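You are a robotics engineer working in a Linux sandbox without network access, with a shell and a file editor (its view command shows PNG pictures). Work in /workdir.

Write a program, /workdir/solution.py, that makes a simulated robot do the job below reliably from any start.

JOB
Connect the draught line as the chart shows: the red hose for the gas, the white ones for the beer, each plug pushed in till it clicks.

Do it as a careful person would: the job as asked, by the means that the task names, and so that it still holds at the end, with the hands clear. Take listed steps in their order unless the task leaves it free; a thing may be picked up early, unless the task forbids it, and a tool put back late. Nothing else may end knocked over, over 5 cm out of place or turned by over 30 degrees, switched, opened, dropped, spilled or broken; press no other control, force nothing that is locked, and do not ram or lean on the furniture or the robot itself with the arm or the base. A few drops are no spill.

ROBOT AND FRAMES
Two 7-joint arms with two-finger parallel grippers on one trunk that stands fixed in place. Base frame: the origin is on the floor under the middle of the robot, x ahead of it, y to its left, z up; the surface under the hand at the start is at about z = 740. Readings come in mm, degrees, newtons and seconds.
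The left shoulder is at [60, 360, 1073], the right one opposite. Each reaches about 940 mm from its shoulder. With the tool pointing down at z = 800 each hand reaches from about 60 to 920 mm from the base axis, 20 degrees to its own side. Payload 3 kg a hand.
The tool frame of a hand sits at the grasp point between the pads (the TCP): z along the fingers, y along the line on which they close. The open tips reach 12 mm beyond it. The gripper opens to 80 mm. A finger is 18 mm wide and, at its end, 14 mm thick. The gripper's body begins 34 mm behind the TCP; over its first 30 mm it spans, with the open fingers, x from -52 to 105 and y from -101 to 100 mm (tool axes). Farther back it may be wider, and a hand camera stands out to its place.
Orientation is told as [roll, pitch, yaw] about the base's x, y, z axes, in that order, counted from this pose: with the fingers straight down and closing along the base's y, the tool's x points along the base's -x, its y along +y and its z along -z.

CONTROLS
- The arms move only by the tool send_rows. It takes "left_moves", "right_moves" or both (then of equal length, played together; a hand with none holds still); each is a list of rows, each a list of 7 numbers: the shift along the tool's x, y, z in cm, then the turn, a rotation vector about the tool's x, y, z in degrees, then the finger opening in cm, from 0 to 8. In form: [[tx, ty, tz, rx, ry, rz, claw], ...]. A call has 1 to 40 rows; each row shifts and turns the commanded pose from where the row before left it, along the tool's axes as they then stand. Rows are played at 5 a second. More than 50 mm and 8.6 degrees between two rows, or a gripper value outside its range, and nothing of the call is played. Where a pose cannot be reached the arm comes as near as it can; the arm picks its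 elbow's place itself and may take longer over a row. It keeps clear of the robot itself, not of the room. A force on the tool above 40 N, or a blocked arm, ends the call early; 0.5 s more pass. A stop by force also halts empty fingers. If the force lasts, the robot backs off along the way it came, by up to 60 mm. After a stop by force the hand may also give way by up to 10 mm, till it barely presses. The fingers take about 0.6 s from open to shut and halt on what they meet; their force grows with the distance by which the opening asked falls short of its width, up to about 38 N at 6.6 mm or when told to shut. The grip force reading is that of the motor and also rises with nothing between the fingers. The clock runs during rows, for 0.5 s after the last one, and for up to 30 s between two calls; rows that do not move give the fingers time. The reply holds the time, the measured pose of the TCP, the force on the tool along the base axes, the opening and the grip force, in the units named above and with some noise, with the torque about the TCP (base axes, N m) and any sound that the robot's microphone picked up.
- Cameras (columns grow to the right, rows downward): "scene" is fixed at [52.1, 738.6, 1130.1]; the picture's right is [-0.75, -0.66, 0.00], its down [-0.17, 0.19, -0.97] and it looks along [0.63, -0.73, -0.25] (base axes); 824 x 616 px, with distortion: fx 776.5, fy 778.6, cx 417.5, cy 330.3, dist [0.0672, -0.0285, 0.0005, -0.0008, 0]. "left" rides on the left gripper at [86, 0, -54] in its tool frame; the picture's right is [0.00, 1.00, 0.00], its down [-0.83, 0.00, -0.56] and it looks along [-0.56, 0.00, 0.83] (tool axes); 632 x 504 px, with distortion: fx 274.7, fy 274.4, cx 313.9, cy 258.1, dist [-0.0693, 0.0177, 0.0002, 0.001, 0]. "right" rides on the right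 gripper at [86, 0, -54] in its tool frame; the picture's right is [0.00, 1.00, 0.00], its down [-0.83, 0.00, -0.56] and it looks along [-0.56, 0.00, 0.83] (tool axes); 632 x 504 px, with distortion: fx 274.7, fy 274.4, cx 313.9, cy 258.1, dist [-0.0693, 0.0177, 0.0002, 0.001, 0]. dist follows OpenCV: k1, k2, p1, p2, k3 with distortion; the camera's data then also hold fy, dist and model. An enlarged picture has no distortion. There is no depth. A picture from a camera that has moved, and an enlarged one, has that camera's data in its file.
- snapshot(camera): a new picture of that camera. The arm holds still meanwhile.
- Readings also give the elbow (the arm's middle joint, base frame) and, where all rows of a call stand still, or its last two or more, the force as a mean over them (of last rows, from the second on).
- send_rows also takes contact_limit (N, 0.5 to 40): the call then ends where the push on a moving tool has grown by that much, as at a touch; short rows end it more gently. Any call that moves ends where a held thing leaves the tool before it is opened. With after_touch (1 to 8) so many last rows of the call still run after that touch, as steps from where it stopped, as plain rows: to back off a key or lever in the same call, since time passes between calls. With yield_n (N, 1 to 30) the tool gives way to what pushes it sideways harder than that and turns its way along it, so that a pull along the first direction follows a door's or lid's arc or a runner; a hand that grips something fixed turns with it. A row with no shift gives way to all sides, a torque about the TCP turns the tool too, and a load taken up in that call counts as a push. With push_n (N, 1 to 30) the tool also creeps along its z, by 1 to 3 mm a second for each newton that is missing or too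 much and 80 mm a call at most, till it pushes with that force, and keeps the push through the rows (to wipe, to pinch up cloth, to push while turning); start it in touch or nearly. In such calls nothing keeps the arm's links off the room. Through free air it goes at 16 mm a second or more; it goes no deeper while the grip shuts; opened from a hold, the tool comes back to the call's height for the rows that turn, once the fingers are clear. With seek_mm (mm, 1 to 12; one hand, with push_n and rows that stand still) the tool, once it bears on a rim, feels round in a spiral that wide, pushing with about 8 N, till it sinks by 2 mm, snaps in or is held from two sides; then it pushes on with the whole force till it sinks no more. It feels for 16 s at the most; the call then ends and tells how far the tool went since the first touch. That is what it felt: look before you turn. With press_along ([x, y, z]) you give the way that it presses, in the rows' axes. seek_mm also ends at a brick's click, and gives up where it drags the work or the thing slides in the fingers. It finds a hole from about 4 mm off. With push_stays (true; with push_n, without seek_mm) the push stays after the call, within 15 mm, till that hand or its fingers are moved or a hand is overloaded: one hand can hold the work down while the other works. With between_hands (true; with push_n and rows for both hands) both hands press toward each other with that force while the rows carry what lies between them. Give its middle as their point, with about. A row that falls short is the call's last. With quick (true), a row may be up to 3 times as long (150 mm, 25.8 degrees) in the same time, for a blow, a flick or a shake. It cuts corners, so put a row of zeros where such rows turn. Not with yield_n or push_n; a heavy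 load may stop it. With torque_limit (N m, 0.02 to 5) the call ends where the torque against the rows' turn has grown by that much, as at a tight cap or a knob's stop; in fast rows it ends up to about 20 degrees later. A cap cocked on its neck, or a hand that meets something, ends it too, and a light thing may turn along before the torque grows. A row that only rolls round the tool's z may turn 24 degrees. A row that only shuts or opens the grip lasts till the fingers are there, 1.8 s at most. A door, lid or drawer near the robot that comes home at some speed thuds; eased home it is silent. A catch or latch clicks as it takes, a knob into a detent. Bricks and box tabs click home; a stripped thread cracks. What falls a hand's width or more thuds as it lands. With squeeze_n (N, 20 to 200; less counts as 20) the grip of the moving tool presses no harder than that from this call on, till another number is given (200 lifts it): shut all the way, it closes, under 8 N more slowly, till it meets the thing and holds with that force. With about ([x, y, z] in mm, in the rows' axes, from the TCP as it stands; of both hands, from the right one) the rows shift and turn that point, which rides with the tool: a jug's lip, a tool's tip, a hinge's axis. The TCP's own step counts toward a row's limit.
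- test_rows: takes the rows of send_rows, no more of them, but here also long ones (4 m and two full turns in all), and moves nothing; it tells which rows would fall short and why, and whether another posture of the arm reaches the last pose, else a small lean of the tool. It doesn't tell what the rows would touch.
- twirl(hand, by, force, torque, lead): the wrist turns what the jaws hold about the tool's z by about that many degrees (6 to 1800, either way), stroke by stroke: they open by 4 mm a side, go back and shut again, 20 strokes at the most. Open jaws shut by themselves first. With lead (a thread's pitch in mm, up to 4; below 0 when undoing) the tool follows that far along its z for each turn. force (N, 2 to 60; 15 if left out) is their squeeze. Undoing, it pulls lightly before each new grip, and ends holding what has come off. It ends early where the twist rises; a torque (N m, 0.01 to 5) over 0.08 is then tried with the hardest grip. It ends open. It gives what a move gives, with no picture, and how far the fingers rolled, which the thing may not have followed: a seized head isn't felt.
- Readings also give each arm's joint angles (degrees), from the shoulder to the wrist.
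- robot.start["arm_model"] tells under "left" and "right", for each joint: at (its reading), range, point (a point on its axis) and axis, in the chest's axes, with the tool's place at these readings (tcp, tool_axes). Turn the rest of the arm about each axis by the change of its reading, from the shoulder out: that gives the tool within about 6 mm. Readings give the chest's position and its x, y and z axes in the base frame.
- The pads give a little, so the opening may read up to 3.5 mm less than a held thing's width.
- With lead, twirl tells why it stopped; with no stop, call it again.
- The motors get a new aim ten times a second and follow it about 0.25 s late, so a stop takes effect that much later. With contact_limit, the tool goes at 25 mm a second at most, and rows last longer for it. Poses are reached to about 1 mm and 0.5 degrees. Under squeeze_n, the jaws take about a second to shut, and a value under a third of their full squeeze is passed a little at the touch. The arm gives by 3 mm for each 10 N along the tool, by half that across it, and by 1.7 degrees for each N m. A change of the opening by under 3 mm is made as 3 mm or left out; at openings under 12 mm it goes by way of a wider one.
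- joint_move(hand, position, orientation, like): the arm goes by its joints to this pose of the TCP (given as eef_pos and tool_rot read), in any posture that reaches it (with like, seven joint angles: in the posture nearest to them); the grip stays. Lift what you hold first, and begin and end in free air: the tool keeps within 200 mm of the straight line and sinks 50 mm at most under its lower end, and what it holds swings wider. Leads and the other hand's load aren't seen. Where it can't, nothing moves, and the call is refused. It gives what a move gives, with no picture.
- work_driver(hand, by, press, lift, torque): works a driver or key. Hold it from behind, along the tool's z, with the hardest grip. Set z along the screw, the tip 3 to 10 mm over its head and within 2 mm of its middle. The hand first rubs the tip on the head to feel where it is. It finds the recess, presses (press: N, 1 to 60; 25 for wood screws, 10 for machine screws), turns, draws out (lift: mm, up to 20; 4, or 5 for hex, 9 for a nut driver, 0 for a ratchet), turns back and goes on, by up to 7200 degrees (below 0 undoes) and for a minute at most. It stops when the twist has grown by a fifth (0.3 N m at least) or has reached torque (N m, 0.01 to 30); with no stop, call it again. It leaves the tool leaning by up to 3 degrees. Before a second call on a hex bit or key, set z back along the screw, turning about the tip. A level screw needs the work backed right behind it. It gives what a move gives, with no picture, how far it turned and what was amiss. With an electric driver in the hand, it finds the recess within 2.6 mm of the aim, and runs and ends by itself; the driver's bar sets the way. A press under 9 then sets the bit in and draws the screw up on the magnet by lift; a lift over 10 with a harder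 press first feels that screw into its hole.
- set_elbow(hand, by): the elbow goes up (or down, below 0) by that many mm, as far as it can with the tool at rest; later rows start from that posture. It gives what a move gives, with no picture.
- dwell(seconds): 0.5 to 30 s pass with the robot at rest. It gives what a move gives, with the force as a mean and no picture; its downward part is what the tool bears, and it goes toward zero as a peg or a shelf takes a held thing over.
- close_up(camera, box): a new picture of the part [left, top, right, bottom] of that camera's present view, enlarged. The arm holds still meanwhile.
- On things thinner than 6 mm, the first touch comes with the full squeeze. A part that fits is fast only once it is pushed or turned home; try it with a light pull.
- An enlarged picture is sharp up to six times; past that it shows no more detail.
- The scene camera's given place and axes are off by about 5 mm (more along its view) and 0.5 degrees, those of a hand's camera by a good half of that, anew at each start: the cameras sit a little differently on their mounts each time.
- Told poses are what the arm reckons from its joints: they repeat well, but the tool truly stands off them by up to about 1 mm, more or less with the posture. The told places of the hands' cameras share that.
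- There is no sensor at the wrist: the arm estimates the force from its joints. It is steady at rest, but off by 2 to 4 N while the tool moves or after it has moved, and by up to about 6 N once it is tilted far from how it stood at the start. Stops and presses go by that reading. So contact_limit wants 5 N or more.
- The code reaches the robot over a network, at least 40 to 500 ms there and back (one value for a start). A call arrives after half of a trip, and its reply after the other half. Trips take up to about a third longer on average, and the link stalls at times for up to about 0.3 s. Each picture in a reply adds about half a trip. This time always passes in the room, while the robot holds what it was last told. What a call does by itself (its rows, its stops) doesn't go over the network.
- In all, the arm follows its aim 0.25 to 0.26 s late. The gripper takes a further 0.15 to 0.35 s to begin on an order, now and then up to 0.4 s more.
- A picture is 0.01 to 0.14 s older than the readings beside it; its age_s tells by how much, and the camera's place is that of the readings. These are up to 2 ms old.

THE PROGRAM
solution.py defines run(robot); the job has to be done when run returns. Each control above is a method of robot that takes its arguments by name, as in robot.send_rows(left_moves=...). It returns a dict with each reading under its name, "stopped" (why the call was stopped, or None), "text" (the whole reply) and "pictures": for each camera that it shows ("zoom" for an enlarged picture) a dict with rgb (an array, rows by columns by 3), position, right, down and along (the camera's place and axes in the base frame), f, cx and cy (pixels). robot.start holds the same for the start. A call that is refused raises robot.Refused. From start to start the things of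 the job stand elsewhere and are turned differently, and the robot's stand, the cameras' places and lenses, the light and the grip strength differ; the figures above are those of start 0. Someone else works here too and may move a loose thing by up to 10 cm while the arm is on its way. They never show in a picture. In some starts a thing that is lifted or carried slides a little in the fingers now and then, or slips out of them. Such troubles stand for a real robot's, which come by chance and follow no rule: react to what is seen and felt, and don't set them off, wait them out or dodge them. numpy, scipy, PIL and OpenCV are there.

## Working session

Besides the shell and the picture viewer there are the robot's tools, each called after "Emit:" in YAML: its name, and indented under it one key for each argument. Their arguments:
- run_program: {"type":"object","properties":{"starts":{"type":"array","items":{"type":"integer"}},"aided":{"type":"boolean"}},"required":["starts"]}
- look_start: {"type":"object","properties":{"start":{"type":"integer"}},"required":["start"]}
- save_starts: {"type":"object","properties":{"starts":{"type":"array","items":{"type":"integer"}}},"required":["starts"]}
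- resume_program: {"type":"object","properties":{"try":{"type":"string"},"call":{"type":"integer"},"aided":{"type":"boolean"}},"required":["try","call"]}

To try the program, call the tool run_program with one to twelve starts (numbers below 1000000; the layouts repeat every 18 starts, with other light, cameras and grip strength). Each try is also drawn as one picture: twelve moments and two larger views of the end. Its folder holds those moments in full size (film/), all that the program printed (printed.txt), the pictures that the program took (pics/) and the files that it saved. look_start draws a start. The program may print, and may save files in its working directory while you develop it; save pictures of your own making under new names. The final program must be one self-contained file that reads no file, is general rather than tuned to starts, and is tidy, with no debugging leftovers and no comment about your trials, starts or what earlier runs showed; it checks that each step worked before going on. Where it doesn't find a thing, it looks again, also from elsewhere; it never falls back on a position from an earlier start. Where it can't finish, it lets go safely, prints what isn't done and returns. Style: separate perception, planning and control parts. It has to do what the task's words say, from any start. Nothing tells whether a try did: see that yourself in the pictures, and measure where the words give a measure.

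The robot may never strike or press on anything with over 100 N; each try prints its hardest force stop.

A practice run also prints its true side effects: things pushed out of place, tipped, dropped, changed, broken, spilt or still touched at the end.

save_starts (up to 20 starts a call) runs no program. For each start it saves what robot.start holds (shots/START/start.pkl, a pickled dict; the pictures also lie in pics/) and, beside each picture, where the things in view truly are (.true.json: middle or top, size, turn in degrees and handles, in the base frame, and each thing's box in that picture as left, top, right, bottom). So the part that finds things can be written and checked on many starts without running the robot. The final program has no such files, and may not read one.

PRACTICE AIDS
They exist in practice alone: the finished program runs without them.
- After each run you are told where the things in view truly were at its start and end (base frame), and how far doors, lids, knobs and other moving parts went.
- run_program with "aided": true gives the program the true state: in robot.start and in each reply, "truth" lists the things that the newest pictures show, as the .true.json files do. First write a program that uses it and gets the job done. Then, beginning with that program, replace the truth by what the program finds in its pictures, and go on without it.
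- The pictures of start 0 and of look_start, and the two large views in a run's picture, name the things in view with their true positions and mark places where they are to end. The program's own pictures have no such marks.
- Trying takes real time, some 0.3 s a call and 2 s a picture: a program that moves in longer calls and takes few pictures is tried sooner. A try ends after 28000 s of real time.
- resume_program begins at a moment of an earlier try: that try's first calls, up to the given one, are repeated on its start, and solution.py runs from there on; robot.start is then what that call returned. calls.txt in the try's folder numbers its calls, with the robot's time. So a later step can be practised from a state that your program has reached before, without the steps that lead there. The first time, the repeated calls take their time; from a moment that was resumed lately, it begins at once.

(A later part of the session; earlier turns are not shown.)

```bash
cd /workdir && cat parts/30_planning.py | sed -n 420,640p
```

```text
        """Play moves of one kind on the model: the path, then the push into the socket or the letting go.

        Returns the chain after each step, and by how much the hose is too short for each move.
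        """
        kind, ending = grips[0].kind, np.arange(1, 6)[:, None] / 5
        starts = np.array([grip.start for grip in grips])
        places = np.concatenate([places, places[:, -1:] + ending * X * (RUN_UP + HOME) * (kind == INSERT)], axis=1)
        places, yaws = np.swapaxes(places, 0, 1)[:, :, None], np.pad(yaws, ((0, 0), (0, len(ending))), "edge").T[..., None]
        pinned = np.zeros((len(places), len(grips), len(STATIONS)), bool)
        targets = np.tile(self.chain, pinned.shape[:2] + (1, 1))
        walls = np.maximum([self.scene.face_x - 4, self.scene.area[2] - 3], targets)
        lying = np.ones(pinned.shape)
        offsets = self.chain - starts[:, None, :2]
        engaged = np.s_[:] if kind == INSERT else np.s_[:-len(ending)]
        if kind == RAKE:
            raked = (offsets[..., 0] < 0) & (np.abs(offsets[..., 1]) < RAKE_OPENING / 2 + FINGER_THICKNESS)
            walls[engaged, ..., 0] = np.where(raked, places[..., 0] - FINGER_HALF_WIDTH - 5, walls[..., 0])[engaged]
        else:
            links = np.array([[grip.link] for grip in grips])
            pinned[engaged] = np.abs(np.arange(len(STATIONS)) - links - 0.5) < 1
            ahead = (offsets * heading(starts[:, 2:])[..., :2]).sum(axis=2)
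            targets = np.where(pinned[..., None], (places + ahead[..., None] * heading(yaws))[..., :2], targets)
            from_hand = np.maximum(STATIONS[links] - STATIONS, STATIONS - STATIONS[links + 1])
            lying[engaged] = ramp(from_hand / LIFT[kind] ** 0.3, 30, 48)
        for link in self.seated:
            pinned[..., link:link + 2] = True
            lying *= ramp(np.abs(STATIONS - STATIONS[max(link, 1)]), 150, 300)
        history = slide(self.chain, (lying + 0.01) * FRICTION, pinned, targets, walls, stiffness)
        return history, (np.linalg.norm(history - targets, axis=3) * pinned)[4:].max(axis=(0, 2))

    def hose_cost(self, history, carried):
        """Cost of what the hose does on the way: nearing edges, kinking, shoving other hoses."""
        front, right, left = self.scene.area
        history = np.r_[np.broadcast_to(self.chain, history[:1].shape), history]
        inside = np.minimum(history[..., 0] - front, history[..., 1] - right)
        plug_nodes = [link + k for link in self.loose for k in (0, 1)]
        plugs = inside[..., plug_nodes].min(axis=2)
        peril = 1.5 * ramp(plugs, 50, 10) ** 2 + BLOCKED * ramp(plugs, 12, -5) + np.maximum(-plugs, 0) / 40
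        peril += np.maximum(-inside, 0).sum(axis=2) / 150
        peril += 0.7 * ramp(history[..., plug_nodes, 1].max(axis=2), left - 40, left - 5)
        peril += 0.3 * ramp(history[..., 1].max(axis=2), left - 20, left - 3)
        cost = peril.max(axis=0) - peril[0] + 0.5 * peril[-1]
        cost += BLOCKED * ramp(np.abs(np.diff(link_yaws(history[::4]))).max(axis=(0, 2)), 55, 100) ** 2
        touching = self.lying_tree.query(history[1:], distance_upper_bound=12)[0] < 12
        bulk = np.where(np.isin(np.arange(len(STATIONS)), plug_nodes), 0.006, 0.0003) * ~carried
        cost += (np.linalg.norm(np.diff(history, axis=0), axis=3) * touching * bulk).sum(axis=(0, 2))
        return cost + 0.4 * ramp(self.plug_tree.query(history[-1])[0].min(axis=1), 35, 15)

    def plug_cost(self, chains, link, port, second):
        """Least cost of taking up a plug from where the model puts it, which is only roughly right."""
        return np.min([costs for _, _, costs in self.plug_options(chains, link, port, second, spare=20.0)], axis=0)

    def outlook(self, grips, chains):
        """Cost of going on from where each move leaves the hose."""
        if self.seated:
            return 0.0 if grips[0].kind == INSERT else self.plug_cost(chains, *self.loose, *self.ports, True)
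        if grips[0].kind == INSERT:
            cost = np.zeros(len(grips))
            for link, port in {(grip.link, grip.port) for grip in grips}:
                rows = [k for k, grip in enumerate(grips) if (grip.link, grip.port) == (link, port)]
                best = self.plug_cost(chains[rows], PLUG_LINKS[link == 0], MATE_OF[port], True)
                to_face = self.scene.face_x - chains[rows, 0 if link else -1, 0]
                cost[rows] = np.minimum(best, 1.8 + 0.2 * best) + 2.0 * ramp(to_face, 60, 10)
            return cost
        costs = []
        for link, port in itertools.product(self.loose, self.ports):
            toward_tip = chains if link else chains[:, ::-1]
            toward_mate = np.sign(self.scene.sockets[MATE_OF[port]][1] - self.scene.sockets[port][1])
            opening_turn = toward_mate * wrap(link_yaws(toward_tip)[:, -1])
            later = self.plug_cost(chains, PLUG_LINKS[link == 0], MATE_OF[port], True)
            costs.append(self.plug_cost(chains, link, port, False) + 0.3 * np.minimum(later, BLOCKED)
                         + BLOCKED * ramp(opening_turn, 60, -20))
        return np.min(costs, axis=0)

    def judge(self, trials, stiffness):
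        """The cost of each (grip, controls) and the chain that it leaves."""
        grips, controls = [grip for grip, _ in trials], np.array([controls for _, controls in trials])
        kind = grips[0].kind
        places, axes, yaws = path_poses(controls, [g.tilt for g in grips], [g.roll for g in grips], LIFT[kind])
        history, too_short = self.simulate(grips, places, yaws, stiffness)
        carried = np.array([[grip.link is not None and abs(k - grip.link - 0.5) < 3 for k in range(len(STATIONS))]
                            for grip in grips])
        cost = np.array([grip.cost for grip in grips]) + self.hose_cost(history, carried) + 2 * BLOCKED * ramp(too_short, 2, 6)
        cost += np.linalg.norm(np.diff(places, axis=1), axis=2).sum(axis=1) / 1500 + np.abs(np.diff(yaws)).sum(axis=1) / 800
        gaps = self.scene.firm_gap(places[:, 1::2], axes[:, 1::2])
        cost += 0.5 * ramp(gaps, 20, 4).mean(axis=1) + 3 * BLOCKED * (gaps.min(axis=1) < 3)
        for side, arm in self.arms.items():
            rows = [k for k, grip in enumerate(grips) if grip.side == side]
            cost[rows] += 0.5 * strain_cost(arm.strain(places[rows], axes[rows], yaws[rows]).max(axis=1))
        if kind == INSERT:
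            tips = places[..., 0] + np.array([[PLUG_TIP + grip.back] for grip in grips]) * heading(yaws)[..., 0]
            cost += 2.0 * ramp(tips[:, STEPS // 4:].max(axis=1), self.scene.face_x - RUN_UP + 3, self.scene.face_x - 15)
        else:
            fingers = (finger_box(RAKE_OPENING if kind == RAKE else 12.0),)
            cost += shortfall(gap_to_balls(fingers, places[:, 1::3], axes[:, 1::3], self.hanging).min(axis=1), 8, -6)
            cost += 0.5 * self.room_cost(controls[:, 3], 0.0, PLUG_OPENING, np.zeros((0, 4)))
        return cost + self.outlook(grips, history[-1]), history[-1]

    def varied(self, grip, controls, amount):
        if grip.kind == INSERT:
            change = np.r_[[[0, 0, 0]], self.random.normal(0, [60, 70, 35], (2, 3)), [[0, 0, 0]]]
        elif grip.kind == PULL:
            change = np.outer(np.linspace(0, 1, 4), self.random.normal(0, [60, 70, 35]))
            change[1:3] += self.random.normal(0, [20, 20, 10], (2, 3))
        else:
            change = np.outer(np.linspace(0, 1, 4), self.random.normal(0, 30) * X)
        return controls + amount * change

    def first_guess(self, grip):
        if grip.kind == INSERT:
            goal = np.r_[socket_pose(self.scene.sockets[grip.port], grip.port, grip.roll, -RUN_UP)[0][:2], 0.0]
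            controls = np.linspace(grip.start, goal, 4) - np.outer([0, 30, 30, 0], X)
        else:
            controls = np.linspace(grip.start, grip.start - (60 if grip.kind == RAKE else 20) * X, 4)
        return self.varied(grip, controls, self.random.uniform(0.3, 1.3))

    def reachable(self, grip, controls):
        poses = [(*floor_poses(grip.start, grip.tilt), grip.start[2]),
                 *zip(*path_poses(controls, grip.tilt, grip.roll, LIFT[grip.kind], steps=2))]
        if grip.kind == INSERT:
            poses.append((*socket_pose(self.scene.sockets[grip.port], grip.port, grip.roll, HOME + 6), 0.0))
        return all(self.arms[grip.side].posture(*pose)[1] < 2 for pose in poses)

    def search(self, grips, draws, amounts):
        """Moves with the grips, best first: random curves, then variations of the best by `amounts`."""
        def failures(grip):
            return sum(side == grip.side and np.linalg.norm(start - grip.start) < 15 for side, start in self.failed)

        grips = [replace(grip, cost=grip.cost + 1.5 * failures(grip)) for grip in grips if grip.cost < BLOCKED + 0.8]
        if not grips:
            return []
        chance = np.exp(-2.0 * np.array([grip.cost for grip in grips]))
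        drawn = [grips[k] for k in self.random.choice(len(grips), draws, p=chance / chance.sum())]
        trials = [(grip, self.first_guess(grip)) for grip in drawn]
        for amount in (*amounts, None):
            best = [trials[k] for k in np.argsort(self.judge(trials, STIFFNESS)[0])[:draws // 12]]
            trials = best + [(grip, self.varied(grip, controls, amount)) for grip, controls in best for _ in range(6) if amount]
        costs, chains = self.judge(best * 3, STIFFNESS * np.repeat([1.0, 0.6, 1.6], len(best)))
        costs = costs.reshape(3, -1).mean(axis=0)
        return [Move(self.hose, *best[k], costs[k], chains[k]) for k in np.argsort(costs)]

    def first_reachable(self, moves, count):
        return list(itertools.islice((move for move in moves if self.reachable(move.grip, move.controls)), count))

    def insertions(self):
        return self.first_reachable(self.search(self.insert_grips(), 48 if self.seated else 120, (0.4, 0.2)), 1)

    def shifts(self):
        """The best pulls and rakes, each with the cost of the insertion that can follow it."""
        moves = self.search(self.pull_grips(), 240, (0.45, 0.25)) + self.search(self.rake_grips(), 72, (0.5,))
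        moves = self.first_reachable(sorted(moves, key=lambda move: move.cost), 4)
        for move in moves:
            later = copy.copy(self)
            later.chain = move.outcome
            move.cost += min([sequel.cost for sequel in later.search(later.insert_grips(), 36, ())] + [BLOCKED + 1])
        return moves


def share_out(scene):
    """(hose, its open ports) for each hose that is not connected.

    Loose hoses get the lines near them, and those at the back the lines farther right.
    """
    begun = {port for hose in scene.hoses for port in hose.ports} | set(scene.taken)
    tasks = [(hose, (MATE_OF[hose.ports[0]],)) for hose in scene.hoses
             if len(hose.ports) == 1 and MATE_OF[hose.ports[0]] not in begun]
    loose = [hose for hose in scene.hoses if not hose.ports]
    lines = [(colour, tuple(ports)) for colour, *ports in CHART if not begun & set(ports)]

    def distance(hose, colour, ports):
        depth = scene.face_x - np.mean([end.centre[0] for end in hose.ends if end])
        place = hose.points[:, 1].mean() + 1.5 * (depth - 150)
        return (place - np.mean([scene.sockets[port][1] for port in ports])) ** 2 + 1e9 * (hose.colour != colour)

    table = np.reshape([distance(hose, *line) for hose in loose for line in lines], (len(loose), len(lines)))
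    return tasks + [(loose[i], lines[j][1]) for i, j in zip(*optimize.linear_sum_assignment(table)) if table[i, j] < 1e9]


def covered_plugs(scene, hose, ports):
    """How many loose plugs of other hoses the hose would fence in once it joins the two ports."""
    first, second = (scene.sockets[port][:2] for port in ports)
    half = np.array([0.0, abs(first[1] - second[1]) / 2 + 20])
    half[0] = 40 + np.sqrt(max((HOSE_LENGTH / 2) ** 2 - half[1] ** 2, 1.0))
    return sum(ramp(np.linalg.norm((end.centre[:2] - (first + second) / 2) / half), 1.1, 0.8)
               for other in scene.hoses if other is not hose for end in other.ends if end and not end.port)


def choose_move(scene, arms, failed, spent, random):
    """The best next move. A begun hose comes first, and one that would fence others in comes late.

    `spent` counts the fruitless moves toward each port: they make a risky insertion, or another
    hose, more welcome.
    """
    def delay(hose, ports):
        return 0.6 * spent[ports[0]] + (0.0 if hose.ports else 6.0 + 2.0 * covered_plugs(scene, hose, ports))

    best = None
    for hose, ports in sorted(share_out(scene), key=lambda task: delay(*task)):
        if best and best.cost < delay(hose, ports) + 2.0:
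            break
        planner = Planner(scene, hose, ports, arms, failed, random)
        if not planner.ports:
            continue
        unsure = hose.ports and hose.colour == "white" and hose.certainty < 6 - spent[ports[0]]
        moves = [] if unsure else planner.insertions()
        shift_cost = 0.3 + 0.4 * spent[ports[0]]
        if not moves or moves[0].cost > 1.3 + shift_cost:
            moves += [replace(move, cost=move.cost + shift_cost) for move in planner.shifts()]
        for move in moves:
            move = replace(move, cost=move.cost + delay(hose, ports), ports=ports)
            best = move if best is None or move.cost < best.cost else best
    return best
```

```bash
cd /workdir && cat parts/40_control.py parts/50_job.py
```

```text
# ---------------------------------------------------------------------------------------------
# Control
# ---------------------------------------------------------------------------------------------

CAMERA_MOUNT = np.array([86.0, 0.0, -54.0, 0.0, 0.0, 0.0])
HOVER_Z = BENCH_Z + 250
PUSH = 28.0


class Hand:
    """One arm with its gripper and camera. Rows count from the pose last told, which is kept here."""

    def __init__(self, robot, side):
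        self.robot, self.side = robot, side
        self.arm = Arm(robot.start, side)
        self.mount = CAMERA_MOUNT
        self.clicked = False
        self.note(robot.start)
        self.aim, self.opening = (self.position, self.axes), 80.0
        self.lens = robot.start["pictures"][side]
        self.lens_axes = {key: self.axes.T @ self.lens[key] for key in ("right", "down", "along")}
        self.parked = False

    def note(self, reply):
        self.position = np.array(reply[self.side + "_eef_pos"], float)
        self.axes = Rotation.from_euler("xyz", reply[self.side + "_tool_rot"], degrees=True).as_matrix() @ FINGERS_DOWN
        self.width = reply[self.side + "_grip_width"]
        self.clicked |= any(line.startswith("heard") and ("snap" in line or "click" in line)
                            for line in reply["text"].splitlines())

    def rows_through(self, poses, step, turn):
        place, axes = self.aim
        rows = []
        for goal, goal_axes in poses:
            whole = Rotation.from_matrix(axes.T @ goal_axes).as_rotvec(degrees=True)
            count = int(max(1, np.ceil(np.linalg.norm(goal - place) / step), np.ceil(np.linalg.norm(whole) / turn)))
            for _ in range(count):
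                rows.append([*(axes.T @ (goal - place) / count / 10), *(whole / count), self.opening / 10])
                axes = axes @ Rotation.from_rotvec(whole / count, degrees=True).as_matrix()
            place = goal
        return np.array(rows).tolist()

    def send(self, rows, **options):
        """Play rows; returns whether they ran to their end."""
        self.parked = False
        for first in range(0, len(rows), 40):
            reply = self.robot.send_rows(**{self.side + "_moves": rows[first:first + 40]}, **options)
            self.note(reply)
            place, axes = self.aim
            for row in rows[first:first + 40]:
                place = place + 10 * axes @ row[:3]
                axes = axes @ Rotation.from_rotvec(row[3:6], degrees=True).as_matrix()
            short = np.linalg.norm(place - self.position) > 4 or np.trace(axes.T @ self.axes) < 2.995
            self.aim = (self.position, self.axes) if reply["stopped"] or short or "push_n" in options else (place, axes)
            if reply["stopped"] or short and "push_n" not in options:
                return False
        return True

    def move(self, *poses, step=40.0, turn=8.0, **options):
        return self.send(self.rows_through(poses, step, turn), **options)

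    def shift(self, offset, **options):
        return self.move((self.aim[0] + offset, self.aim[1]), **options)

    def in_reach(self, *poses):
        rows = self.rows_through(poses, 1000.0, 90.0)
        return "fall short" not in self.robot.test_rows(**{self.side + "_moves": rows})["text"]

    def grip(self, opening):
        self.opening = opening
        self.send([[0, 0, 0, 0, 0, 0, opening / 10]] * 2)

    def push(self, seek):
        """Press toward the appliances, feeling round by `seek` mm for the socket."""
        self.send([[0, 0, 0, 0, 0, 0, self.opening / 10]] * 5, push_n=PUSH, seek_mm=seek,
                  press_along=(self.axes.T @ X).tolist())

    def rise(self):
        if self.position[2] < HOVER_Z - 5:
            self.shift((HOVER_Z - self.aim[0][2]) * Z)

    def jump(self, place, axes, yaw):
        """Go to a pose high above the bench, in the posture that suits that yaw."""
        self.parked = False
        posture, _ = self.arm.posture(place, axes, yaw)
        angles = Rotation.from_matrix(axes @ FINGERS_DOWN).as_euler("xyz", degrees=True)
        try:
            self.note(self.robot.joint_move(hand=self.side, position=place.tolist(), orientation=angles.tolist(),
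                                            like=posture.tolist()))
        except self.robot.Refused as refusal:
            raise Trouble(f"the {self.side} hand cannot get there: {refusal}") from None
        if np.linalg.norm(self.position - place) > 5:
            self.aim = (self.position, self.axes)
            raise Trouble(f"the {self.side} hand stopped on its way")
        self.aim = (place, axes)

    def park(self):
        if not self.parked:
            self.rise()
            self.jump(np.array([350.0, -480.0 * self.arm.sign, BENCH_Z + 380]), FINGERS_DOWN, 0.0)
            self.parked = True

    def place_camera(self, eye, yaw, tilt, roll=0.0):
        axes = hand_axes(yaw, tilt, roll)
        self.jump(eye - axes @ self.mount[:3], axes, yaw)

    def look(self, points=None):
        """A picture; with `points`, an enlarged one of the part that holds them."""
        if points is None:
            reply = self.robot.snapshot(camera=self.side)
        else:
            lens = dict(self.lens, **{key: self.axes @ axis for key, axis in self.lens_axes.items()})
            uv = View(lens, self.position, self.axes, self.mount).project(points)
            size = np.array(self.lens["rgb"].shape[1::-1])
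            low = np.clip(uv.min(axis=0), 0, size - 60)
            high = np.clip(uv.max(axis=0), low + 60, size)
            reply = self.robot.close_up(camera=self.side, box=np.r_[low, high].astype(int).tolist())
        return View(next(iter(reply["pictures"].values())), self.position, self.axes, self.mount)

    def look_round(self, point, reach):
        return self.look(point + np.c_[grid((-reach, reach), (-reach, reach)), np.zeros(4)])


def hover(hand, grip, height):
    """Bring the upright, open hand over the place of a grip."""
    hand.jump(np.r_[grip.start[:2], HOVER_Z], hand_axes(grip.start[2]), grip.start[2])
    hand.opening = grip.opening
    if not hand.shift((BENCH_Z + height - HOVER_Z) * Z):
        raise Trouble("the place is out of reach")


def aim_at_plug(hand, move):
    """Look at the plug from two heights; returns the pose in which to grip its body."""
    grip, colour = move.grip, move.hose.colour
    seen = move.hose.ends[grip.link > 0]

    def grip_pose(plug):
        middle = plug.centre - grip.back * heading(plug.yaw)
        return floor_poses(np.r_[middle[:2], grip.start[2] + wrap(plug.yaw - seen.yaw)], grip.tilt)

    hover(hand, grip, 140)
    views = [hand.look_round(seen.centre, 40)]
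    plug, contrast = fit_plug(views, colour, seen, 8)
    if contrast < 0.7 or abs(plug.yaw - seen.yaw) > 15:
        raise Trouble("the plug is not where it was")
    place, axes = grip_pose(plug)
    if not hand.move((place + 55 * Z, axes), step=20):
        raise Trouble("the plug is out of reach")
    views.append(hand.look_round(plug.centre, 30))
    plug, contrast = fit_plug(views, colour, plug, 2)
    if contrast < 0.55:
        raise Trouble("the plug has moved or does not lie flat")
    return grip_pose(plug)


def aim_at_stretch(hand, move):
    """Look along the stretch of hose from close by; returns the pose in which to grip it."""
    grip = move.grip
    hover(hand, grip, 80)
    spot = move.hose.points[np.linalg.norm(move.hose.points[:, :2] - grip.start[:2], axis=1).argmin()]
    spot = np.r_[grip.start[:2], spot[2]]
    shift, contrast = find_stretch(hand.look_round(spot, 35), move.hose.colour, spot, grip.start[2])
    if contrast < 0.6:
        raise Trouble("the hose is not where it was")
    place, axes = floor_poses(grip.start, 0.0)
    return place + shift * heading(grip.start[2] + 90), axes


def lower(hand, place, axes):
    """Lower the open fingers to the bench."""
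    hand.move((np.r_[place[:2], place[2] + 50], axes), step=20)
    if not hand.move((place, axes), step=10, contact_limit=9) and hand.position[2] > place[2] + 1.5:
        raise Trouble("the fingers met something")


def close_on(hand, grip):
    hand.grip(0.0)
    if not grip.on_plug and hand.width < 2:     # the hose may hang higher than the pads reach
        hand.grip(grip.opening)
        hand.shift(20 * Z)
        hand.grip(0.0)
    check_hold(hand, grip)


def check_hold(hand, grip):
    wanted = 2 * (PLUG_RADIUS if grip.on_plug else HOSE_RADIUS)
    if not wanted - 3.5 < hand.width < wanted + 2.5:
        raise Trouble(f"the fingers are {hand.width:.0f} mm apart, not {wanted:.0f}")


def pick_route(hand, scene, move, first):
    """A route for the move that the arm can play, at best one that leaves the wrist unwound."""
    grip, ending, proof = move.grip, [], []
    if grip.kind == INSERT:
        place, axes = socket_pose(scene.sockets[grip.port], grip.port, grip.roll, HOME + 4)
        ending, proof = [(place, axes)], [(place - 60 * X, axes), (place - 60 * X + 40 * Z, FINGERS_DOWN)]
    for extra in (ending + proof, ending):
        for route in routes(scene, move):
            if hand.in_reach(first, *route, *extra):
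                return route
    raise Trouble("the move is out of reach")


def carry(hand, route):
    if not hand.move(*route, step=18, turn=7, contact_limit=14):
        raise Trouble("the hose has caught on something")


def plug_in(hand, socket, grip, too_high):
    """Push the plug in hand into the socket till it clicks; the hand holds it `too_high` by so much."""
    def pose(depth):
        place, axes = socket_pose(socket, grip.port, grip.roll, depth)
        return place + too_high * Z, axes

    hand.clicked = False
    for seek in (5, 9):
        hand.move(pose(-20), step=15, contact_limit=20)
        hand.move(pose(-3), step=10, contact_limit=8)
        check_hold(hand, grip)
        hand.push(seek)
        if not hand.clicked and hand.position[0] > pose(6)[0][0]:
            hand.shift((pose(HOME + 9)[0][0] - hand.position[0]) * X, step=1.2, contact_limit=34)
        if hand.clicked:
            hand.grip(PLUG_OPENING)
            hand.shift(-50 * hand.axes[:, 2], step=15)
            return
    raise Trouble("the plug does not click")


def let_go(hand, face_x, grip):
    """Put down what the hand still holds, clear of the appliances, and rise."""
    if hand.opening == 0:
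        if hand.width > 2 and hand.position[2] > floor_height(grip.tilt) + 10:
            if grip.kind == INSERT:
                hand.shift(min(face_x - 130 - hand.position[0], 0.0) * X, step=15, contact_limit=20)
                hand.move((hand.aim[0], hand_axes(yaw_of(hand.axes[:, 1]) - 90, grip.tilt)), contact_limit=20)
            hand.shift((floor_height(grip.tilt) + 3 - hand.aim[0][2]) * Z, step=10, contact_limit=8)
        hand.grip(grip.opening)
    hand.rise()


# ---------------------------------------------------------------------------------------------
# The job
# ---------------------------------------------------------------------------------------------

# Views of the sockets, as for the right hand: offset along the row, distance, yaw, tilt, roll.
SOCKET_VIEWS = ((-20, 270, 0, 25, 0), (-50, 260, -30, 22, 0), (110, 260, 0, 28, 0),
                (80, 280, 35, 22, 0), (100, 280, 0, 12, 22), (0, 280, 0, 12, -22))
ROW_LENGTH = 340.0          # roughly, from the filter to the middle of the other half of the row
MOST_MOVES = 50


class Job:
    def __init__(self, robot):
        self.hands = {side: Hand(robot, side) for side in ("left", "right")}
        self.hand = self.hands["right"]
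        self.random = np.random.default_rng(0)
        self.sockets = {}       # as each arm reckons them
        self.clicked = []       # the ports in which a plug has clicked
        self.scene = None

    def use(self, side):
        """Make that hand the working one; the other gets out of its way."""
        self.hands["left" if side == "right" else "right"].park()
        self.hand = self.hands[side]
        self.hand.rise()
        return self.hand

    def find_sockets(self):
        for x, y in ((450, -150), (520, -60), (420, -260), (450, -150)):
            try:
                hand = self.use("right")
                hand.jump(np.array([x, y, BENCH_Z + 340.0]), FINGERS_DOWN, 0.0)
                rough = find_filter(hand.look())
                if rough is None:
                    raise Trouble("the filter is not in view")
                views = {side: self.view_sockets(side, rough) for side in ("right", "left")}
                self.sockets, mounts = measure_sockets(views, {s: h.mount for s, h in self.hands.items()}, rough[0])
            except Trouble as trouble:
                print("Looking again:", trouble)
            else:
                for side, hand in self.hands.items():
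                    hand.mount = mounts[side]
                return
        raise Trouble("the sockets were not found")

    def view_sockets(self, side, rough):
        hand, views = self.use(side), []
        sign = hand.arm.sign
        for offset, distance, yaw, tilt, roll in SOCKET_VIEWS:
            target = np.array([rough[0], rough[1] + ROW_LENGTH * (side == "left") + sign * offset, BENCH_Z + 50])
            sight = hand_axes(sign * yaw, tilt, sign * roll) @ [-0.45, 0.0, 0.893]
            hand.place_camera(target - distance * sight, sign * yaw, tilt, sign * roll)
            views.append(hand.look())
        return views

    def survey(self, aside=0.0):
        """Look down on the bench and trace the hoses."""
        hand = self.use(self.hand.side)
        sockets = self.sockets[hand.side]
        places = np.array(list(sockets.values()))
        face_x, middle = places[:, 0].mean(), (places[:, 1].min() + places[:, 1].max()) / 2
        hand.place_camera(np.array([face_x - 215, middle + aside, BENCH_Z + 420]), 0.0, -8.0)
        tiles = [hand.look(np.c_[grid((face_x - 340, face_x + 25), middle + np.array(ys)), np.full(4, BENCH_Z)])
                 for ys in ((-385, 12), (-12, 390))]
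        bench = BenchMap(tiles, face_x, (middle - 395, middle + 395))
        area = self.scene.area if self.scene else bench.free_area()
        seated = [seated_end(port, sockets[port]) for port in self.clicked]
        seated = [end for end in seated if bench.holds_plug(end, COLOUR_OF[end.port])]
        hoses = []
        for colour in ("red", "white"):
            ends = [end for end in seated if COLOUR_OF[end.port] == colour] + find_plugs(bench, colour, seated)
            hoses += trace_hoses(bench, colour, ends, area, self.scene.hoses if self.scene else [])
        self.scene = Scene(sockets, area, hoses, tuple(end.port for end in seated))

    def missing(self):
        """The lines of the chart that the last look does not show as connected."""
        done = [set(hose.ports) for hose in self.scene.hoses] if self.scene else []
        return [ports for _, *ports in CHART if set(ports) not in done]

    def carry_out(self, move):
        grip = move.grip
        hand = self.use(grip.side)
        try:
            if grip.kind == RAKE:
                hover(hand, grip, 80)
                place, axes = floor_poses(grip.start, grip.tilt)
            else:
                place, axes = aim_at_plug(hand, move) if grip.on_plug else aim_at_stretch(hand, move)
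            route = pick_route(hand, self.scene, move, (place, axes))
            lower(hand, place, axes)
            too_high = hand.position[2] - place[2]
            if grip.kind != RAKE:
                close_on(hand, grip)
            carry(hand, route)
            if grip.kind == INSERT:
                plug_in(hand, self.sockets[grip.side][grip.port], grip, too_high)
                self.clicked = [port for port in self.clicked if port != grip.port] + [grip.port]
        finally:
            let_go(hand, self.scene.face_x, grip)

    def connect(self):
        arms = {side: hand.arm for side, hand in self.hands.items()}
        failed, spent, idle = [], Counter(), 0
        for _ in range(MOST_MOVES):
            self.survey(aside=(0, 70, -70, 130, -130)[idle])
            if not self.missing():
                return
            move = choose_move(self.scene, arms, failed, spent, self.random)
            idle = 0 if move else idle + 1
            if idle == 5:
                return
            if move:
                spent.update(move.ports)
                try:
                    self.carry_out(move)
                except Trouble as trouble:
                    print("Trying anew:", trouble)
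                    failed.append((move.grip.side, move.grip.start))
                else:
                    if move.grip.kind == INSERT:
                        spent.clear()

    def finish(self):
        for hand in self.hands.values():
            hand.park()


def run(robot):
    job = Job(robot)
    try:
        job.find_sockets()
        job.connect()
    except (Trouble, robot.Refused) as trouble:
        print("Giving up:", trouble)
    job.finish()
    missing = job.missing()
    for first, second in missing:
        print(f"Not done: {first} to {second}")
    if not missing:
        print("All four lines are connected.")
```

```bash
cd /workdir && sed -n 1,300p parts/20_perception.py
```

```text
# ---------------------------------------------------------------------------------------------
# Perception
# ---------------------------------------------------------------------------------------------

def sample(image, uv):
    """Bilinear samples of a one-channel image at (column, row) places."""
    return ndimage.map_coordinates(image, [uv[..., 1], uv[..., 0]], order=1, mode="constant")


class View:
    """A hand camera's picture, placed by the tool's pose and the camera's mount on the tool."""

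    def __init__(self, picture, tool_position, tool_axes, mount):
        self.picture, self.tool_position, self.tool_axes = picture, tool_position, tool_axes
        self.rgb = picture["rgb"]
        self.focal = np.array([picture["f"], picture.get("fy", picture["f"])])
        self.centre = np.array([picture["cx"], picture["cy"]])
        self.dist = np.array(picture.get("dist", np.zeros(5)), float)
        self.place(mount)

    def place(self, mount):
        """`mount` holds the camera's place in the tool frame and a small turn off its told axes."""
        self.position = self.tool_position + self.tool_axes @ mount[:3]
        told = np.array([self.picture[k] for k in ("right", "down", "along")], float)
        turn = Rotation.from_rotvec(self.tool_axes @ mount[3:], degrees=True)
        self.axes = (turn * Rotation.from_matrix(told.T)).as_matrix().T

    def project(self, points):
        q = (np.asarray(points) - self.position) @ self.axes.T
        x, y = (np.clip(q[..., i] / np.maximum(q[..., 2], 1.0), -2.0, 2.0) for i in (0, 1))
        k1, k2, p1, p2, k3 = self.dist
        r2 = x * x + y * y
        radial = 1 + r2 * (k1 + r2 * (k2 + r2 * k3))
        return np.stack([x * radial + 2 * p1 * x * y + p2 * (r2 + 2 * x * x),
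                         y * radial + 2 * p2 * x * y + p1 * (r2 + 2 * y * y)],
                        axis=-1) * self.focal + self.centre

    def rays(self, uv):
        seen = ((np.reshape(uv, (-1, 2)) - self.centre) / self.focal)[:, None]
        flat = cv2.undistortPointsIter(seen, np.eye(3), self.dist, None, None, (3, 30, 1e-8))[:, 0]
        d = np.c_[flat, np.ones(len(flat))] @ self.axes
        return d / np.linalg.norm(d, axis=1, keepdims=True)

    def rectify(self, origin, column_step, row_step, size):
        """The picture laid out on a plane; black where the plane is out of view."""
        rows, columns = np.mgrid[:size[1], :size[0]]
        uv = self.project(origin + columns[..., None] * column_step + rows[..., None] * row_step)
        return cv2.remap(self.rgb, uv.astype(np.float32), None, cv2.INTER_LINEAR).astype(np.float32)


def slide_to_plane(eye, points, axis, value):
    """Where the lines from `eye` through `points` meet the plane on which that axis has `value`."""
    d = points - eye
    return eye + d * ((value - eye[..., axis]) / d[..., axis])[..., None]


# --- Sockets ---

def find_filter(view):
    """Rough (x, y) of the foot of the blue filter's front, or None."""
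    image = cv2.GaussianBlur(view.rgb, (0, 0), 1.2).astype(float) + 4
    blue = (image[..., 2] > 1.3 * image[..., 0]) & (image[..., 2] > 1.1 * image[..., 1])
    labels, count = ndimage.label(ndimage.binary_opening(blue, np.ones((5, 5))))
    if not count:
        return None
    rows, columns = np.nonzero(labels == 1 + np.bincount(labels.ravel())[1:].argmax())
    if len(rows) < 500:
        return None
    spots = slide_to_plane(view.position, view.position + view.rays(np.c_[columns, rows]), 2, BENCH_Z)
    front = np.percentile(spots[:, 0], 1)
    return np.array([front, np.median(spots[spots[:, 0] < front + 25, 1])])


def colour_name(rgb):
    red, green, blue = rgb + 4.0
    if blue > 1.25 * red:
        return "blue"
    if red > 1.3 * blue and red - blue > 16:
        return "red" if green - blue < 0.25 * (red - blue) else "wood"
    return "black"


def find_rings(view, face_x):
    """Pixel place and surrounding colour of each socket ring on an upright face near `face_x`."""
    scale, half = 0.5, 29
    radius = np.hypot(*np.mgrid[-half:half + 1, -half:half + 1]) * scale
    inner, outer = RING_RADII
    pattern = ramp(radius, inner - 0.25, inner + 0.25) * ramp(radius, outer + 0.25, outer - 0.25)
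    origin = np.array([face_x, view.position[1] - 400, BENCH_Z + 130])
    image = view.rectify(origin, scale * Y, -scale * Z, (1600, 320))
    match = cv2.matchTemplate(image.min(axis=2), cv2.GaussianBlur(np.float32(pattern), (0, 0), 1.3),
                              cv2.TM_CCOEFF_NORMED)
    peaks = (match == ndimage.maximum_filter(match, 41)) & (match > 0.66)
    rings = []
    for v, u in np.argwhere(peaks[1:-1, 1:-1]) + 1:
        patch = image[v:v + 2 * half + 1, u:u + 2 * half + 1]
        if not patch.max(axis=2).all():
            continue
        du, dv = ((c - a) / (2 * (2 * b - a - c)) for a, b, c in (match[v, u - 1:u + 2], match[v - 1:v + 2, u]))
        spot = origin + scale * ((u + du + half) * Y - (v + dv + half) * Z)
        rings.append((view.project(spot), np.median(patch[radius > outer + 2], axis=0)))
    return rings


def ring_rays(views, face_x):
    """One record for each ring in each view: (side, view, ray, colour round it)."""
    return [(side, view, view.rays(uv)[0], rgb)
            for side in views for view in views[side] for uv, rgb in find_rings(view, face_x)]


def meet_face(seen, face_x):
    eyes = np.array([view.position for _, view, _, _ in seen])
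    return slide_to_plane(eyes, eyes + np.array([ray for _, _, ray, _ in seen]), 0, face_x)


def sweep_face(views, guess_x):
    """The x of the plane on which the rings of the several views fall together."""
    seen = [s for offset in (-30, 0, 30) for s in ring_rays(views, guess_x + offset)]
    if len(seen) < 10:
        raise Trouble("no sockets in view")

    def agreement(x):
        spots = meet_face(seen, x)
        return np.exp(-((spots[:, None] - spots) ** 2).sum(axis=2) / 50).sum()
    return max(np.arange(guess_x - 80, guess_x + 80, 2.0), key=agreement)


def name_sockets(ys, colours):
    """Port names of sockets that are listed from left to right."""
    groups = [[0]]
    for i in range(1, len(ys)):
        if colours[i] == colours[i - 1] and ys[i - 1] - ys[i] < 80:
            groups[-1].append(i)
        else:
            groups.append([i])
    names = [name for g in groups for name in PORTS.get((colours[g[0]], len(g)), (None,) * len(g))]
    if sorted(filter(None, names)) != sorted(COLOUR_OF):
        raise Trouble("not every socket was found")
    return names


def measure_sockets(views, mounts, guess_x):
    """Fit the row of sockets and both camera mounts to the rings seen from several poses.

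    Returns the sockets as each arm reckons them, {side: {port: place}}, and the mounts.
    """
    face_x = sweep_face(views, guess_x)
    seen = ring_rays(views, face_x)
    spots = meet_face(seen, face_x)
    level = np.median(spots[:, 2])
    order = [i for i in np.argsort(-spots[:, 1]) if abs(spots[i, 2] - level) < 12]
    groups = np.split(order, 1 + np.flatnonzero(-np.diff(spots[order, 1]) > 14))
    groups = [g for g in groups if len(g) >= 3]
    ys = [np.median(spots[g, 1]) for g in groups]
    names = name_sockets(ys, [colour_name(np.median([seen[i][3] for i in g], axis=0)) for g in groups])

    sides = list(views)
    used = [seen[i] for g in groups for i in g]
    socket = np.concatenate([[k] * len(g) for k, g in enumerate(groups)])
    arm = np.array([sides.index(s[0]) for s in used])
    eyes = np.array([s[1].position for s in used])
    axes = np.array([s[1].tool_axes for s in used])
    rays = np.array([s[2] for s in used])
    spread = np.tile([3.0, 3.0, 3.0, 0.3, 0.3, 0.3, 0.8, 0.8, 0.8], len(sides))

    def unpack(p):
        row = np.c_[np.full(len(ys), p[0]), p[2:2 + len(ys)], np.full(len(ys), p[1])]
        per_arm = p[2 + len(ys):].reshape(len(sides), 9)
        return row[None] + per_arm[:, None, 6:], per_arm[:, :6]

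    def residuals(p):
        places, change = unpack(p)
        shift, turn = (np.einsum("nij,nj->ni", axes, c) for c in (change[arm, :3], np.radians(change[arm, 3:])))
        miss = np.cross(places[arm, socket] - eyes - shift, rays + np.cross(turn, rays))
        return np.r_[miss.ravel() / 0.5, p[2 + len(ys):] / spread]

    fit = optimize.least_squares(residuals, np.r_[face_x, level, ys, 0 * spread], loss="soft_l1")
    if np.median(np.abs(fit.fun)) > 1.5:
        raise Trouble("the views of the sockets disagree")
    places, change = unpack(fit.x)
    return ({side: {name: place for name, place in zip(names, row) if name} for side, row in zip(sides, places)},
            {side: mounts[side] + c for side, c in zip(sides, change)})


# --- The bench from above ---

@dataclass
class End:
    """One end of a hose: a plug that lies loose, or one that sits in the socket `port`."""
    centre: np.ndarray
    yaw: float
    port: str = None
    doubt: float = 0.0
    pitch: float = 0.0
    pinned: bool = False    # the hose's other half lies across this one

    @property
    def tail(self):
        return self.centre - PLUG_TAIL * heading(self.yaw)


@dataclass(eq=False)
class Hose:
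    """A hose from the collar of ends[0] on; ends[1] is None where that plug was not seen."""
    colour: str
    ends: tuple
    points: np.ndarray
    certainty: float = 0.0
    beneath: set = field(default_factory=set)   # the hoses that lie across this one

    @property
    def ports(self):
        return [end.port for end in self.ends if end and end.port]


def seated_end(port, place):
    return End(place - PLUG_HALF * X, 0.0, port)


def colour_maps(image, reach):
    """How white and how red each pixel is (0 to 1), in an image that is scaled to the mat's grey."""
    darkest = image.min(axis=2)
    ground = cv2.morphologyEx(cv2.blur(darkest, (3, 3)), cv2.MORPH_OPEN, np.ones((reach, reach), np.uint8))
    ground = np.clip(cv2.blur(ground, (reach, reach)), 0.6, 1.3)
    white = ramp(darkest / ground, 1.3, 1.7) * ramp(darkest / (image.max(axis=2) + 1e-3), 0.6, 0.72)
    red = ramp(image[..., 0] / (image[..., 1:].max(axis=2) + 0.1), 1.45, 1.95)
    return {"white": white, "red": red}


class BenchMap:
    """The bench in front of the appliances at 1 mm a pixel, from pictures that share one viewpoint."""
    LEVEL = BENCH_Z + 5
    DEPTH = 400

    def __init__(self, tiles, face_x, y_range):
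        self.eye = tiles[0].position
        self.face_x = face_x
        self.origin = np.array([face_x - self.DEPTH, y_range[0], self.LEVEL])
        size = (int(y_range[1] - y_range[0]), self.DEPTH + 40)
        total, weight = 0.0, 1e-6
        for tile in tiles:
            image = tile.rectify(self.origin, Y, X, size)
            inside = ndimage.binary_erosion(image.any(axis=2), iterations=2)
            mat = np.median(image[150:self.DEPTH - 20][inside[150:self.DEPTH - 20]], axis=0)
            share = ndimage.distance_transform_edt(inside)[..., None] ** 2
            total, weight = total + share * image / mat, weight + share
        self.image = np.float32(total / weight)
        self.shown = colour_maps(self.image, 31)
        self.maps = {colour: shown.copy() for colour, shown in self.shown.items()}
        for shown in self.maps.values():
            shown[self.DEPTH + 1:] = 0

    def pixel(self, points):
        return (slide_to_plane(self.eye, np.asarray(points), 2, self.LEVEL) - self.origin)[..., 1::-1]

    def point(self, uv, z):
        flat = self.origin + uv[..., :1] * Y + uv[..., 1:] * X
        return slide_to_plane(self.eye, flat, 2, z)

    def free_area(self):
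        """(front x, right y, left y) of the bare mat; edges or other things bound it."""
        image = cv2.blur(self.image, (3, 3))
        grey = (image.min(axis=2) > 0.8 * image.max(axis=2)) & (image[..., 1] > 0.5)
        free = (grey | (ndimage.maximum_filter(self.maps["red"], 7) > 0.5))[:self.DEPTH - 5]
        middle = free.shape[1] // 2

        def run_out(share, limit):
            stops = np.flatnonzero(ndimage.median_filter(share, 5) < limit)
            return stops[0] if len(stops) else len(share)
        front = len(free) - run_out(free[::-1, middle - 250:middle + 250].mean(axis=1), 0.7)
        share = free[front + 5:].mean(axis=0)
        right, left = middle - run_out(share[middle::-1], 0.6), middle + run_out(share[middle:], 0.8)
        return self.origin[0] + front, self.origin[1] + right, self.origin[1] + left

    def holds_plug(self, end, colour):
        """Whether a plug of that colour stands out of the socket, hard by the face."""
        body = end.centre + np.array([[u, v, 6.0] for u in (-10, -5, 0, 5) for v in (-4, 0, 4)])
        return sample(self.shown[colour], self.pixel(body)).mean() > 0.6

    def evidence(self, colour):
        """The map of one colour, undecided where a hose of the other one may hide it."""
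        other = self.maps["red" if colour == "white" else "white"]
        return np.maximum(self.maps[colour], 0.62 * ndimage.maximum_filter(other, 3))


def grid(us, vs):
    return np.array(list(itertools.product(us, vs)), float)


def find_plugs(bench, colour, seated):
    """Loose plugs of a colour, best first: a thick oblong with a hose at one end only."""
    own, shown = bench.maps[colour], bench.evidence(colour)
    body = grid(range(-10, 11, 4), range(-6, 7, 3))
    beside = np.r_[grid(range(-12, 13, 4), (-12.5, 12.5)), grid((-18, -22, 18, 22), (-8, 8))]
    behind, ahead = grid((-19, -23, -27, -31, -35, -39), (0,)), grid((35, 38, 41), (0,))
    shape = ((1.0, shown, body), (-0.6, own, beside), (0.15, shown, behind), (-0.1, own, ahead))
    edges = ((1.0, shown, np.r_[grid(range(-12, 13, 3), (-7, 7)), grid((-12, 12), (-5, -6, 5, 6))]),
             (-1.0, own, np.r_[grid(range(-12, 13, 3), (-10, 10)), grid((-15.5, 15.5), (-6.5, -7.5, 6.5, 7.5))]))
```

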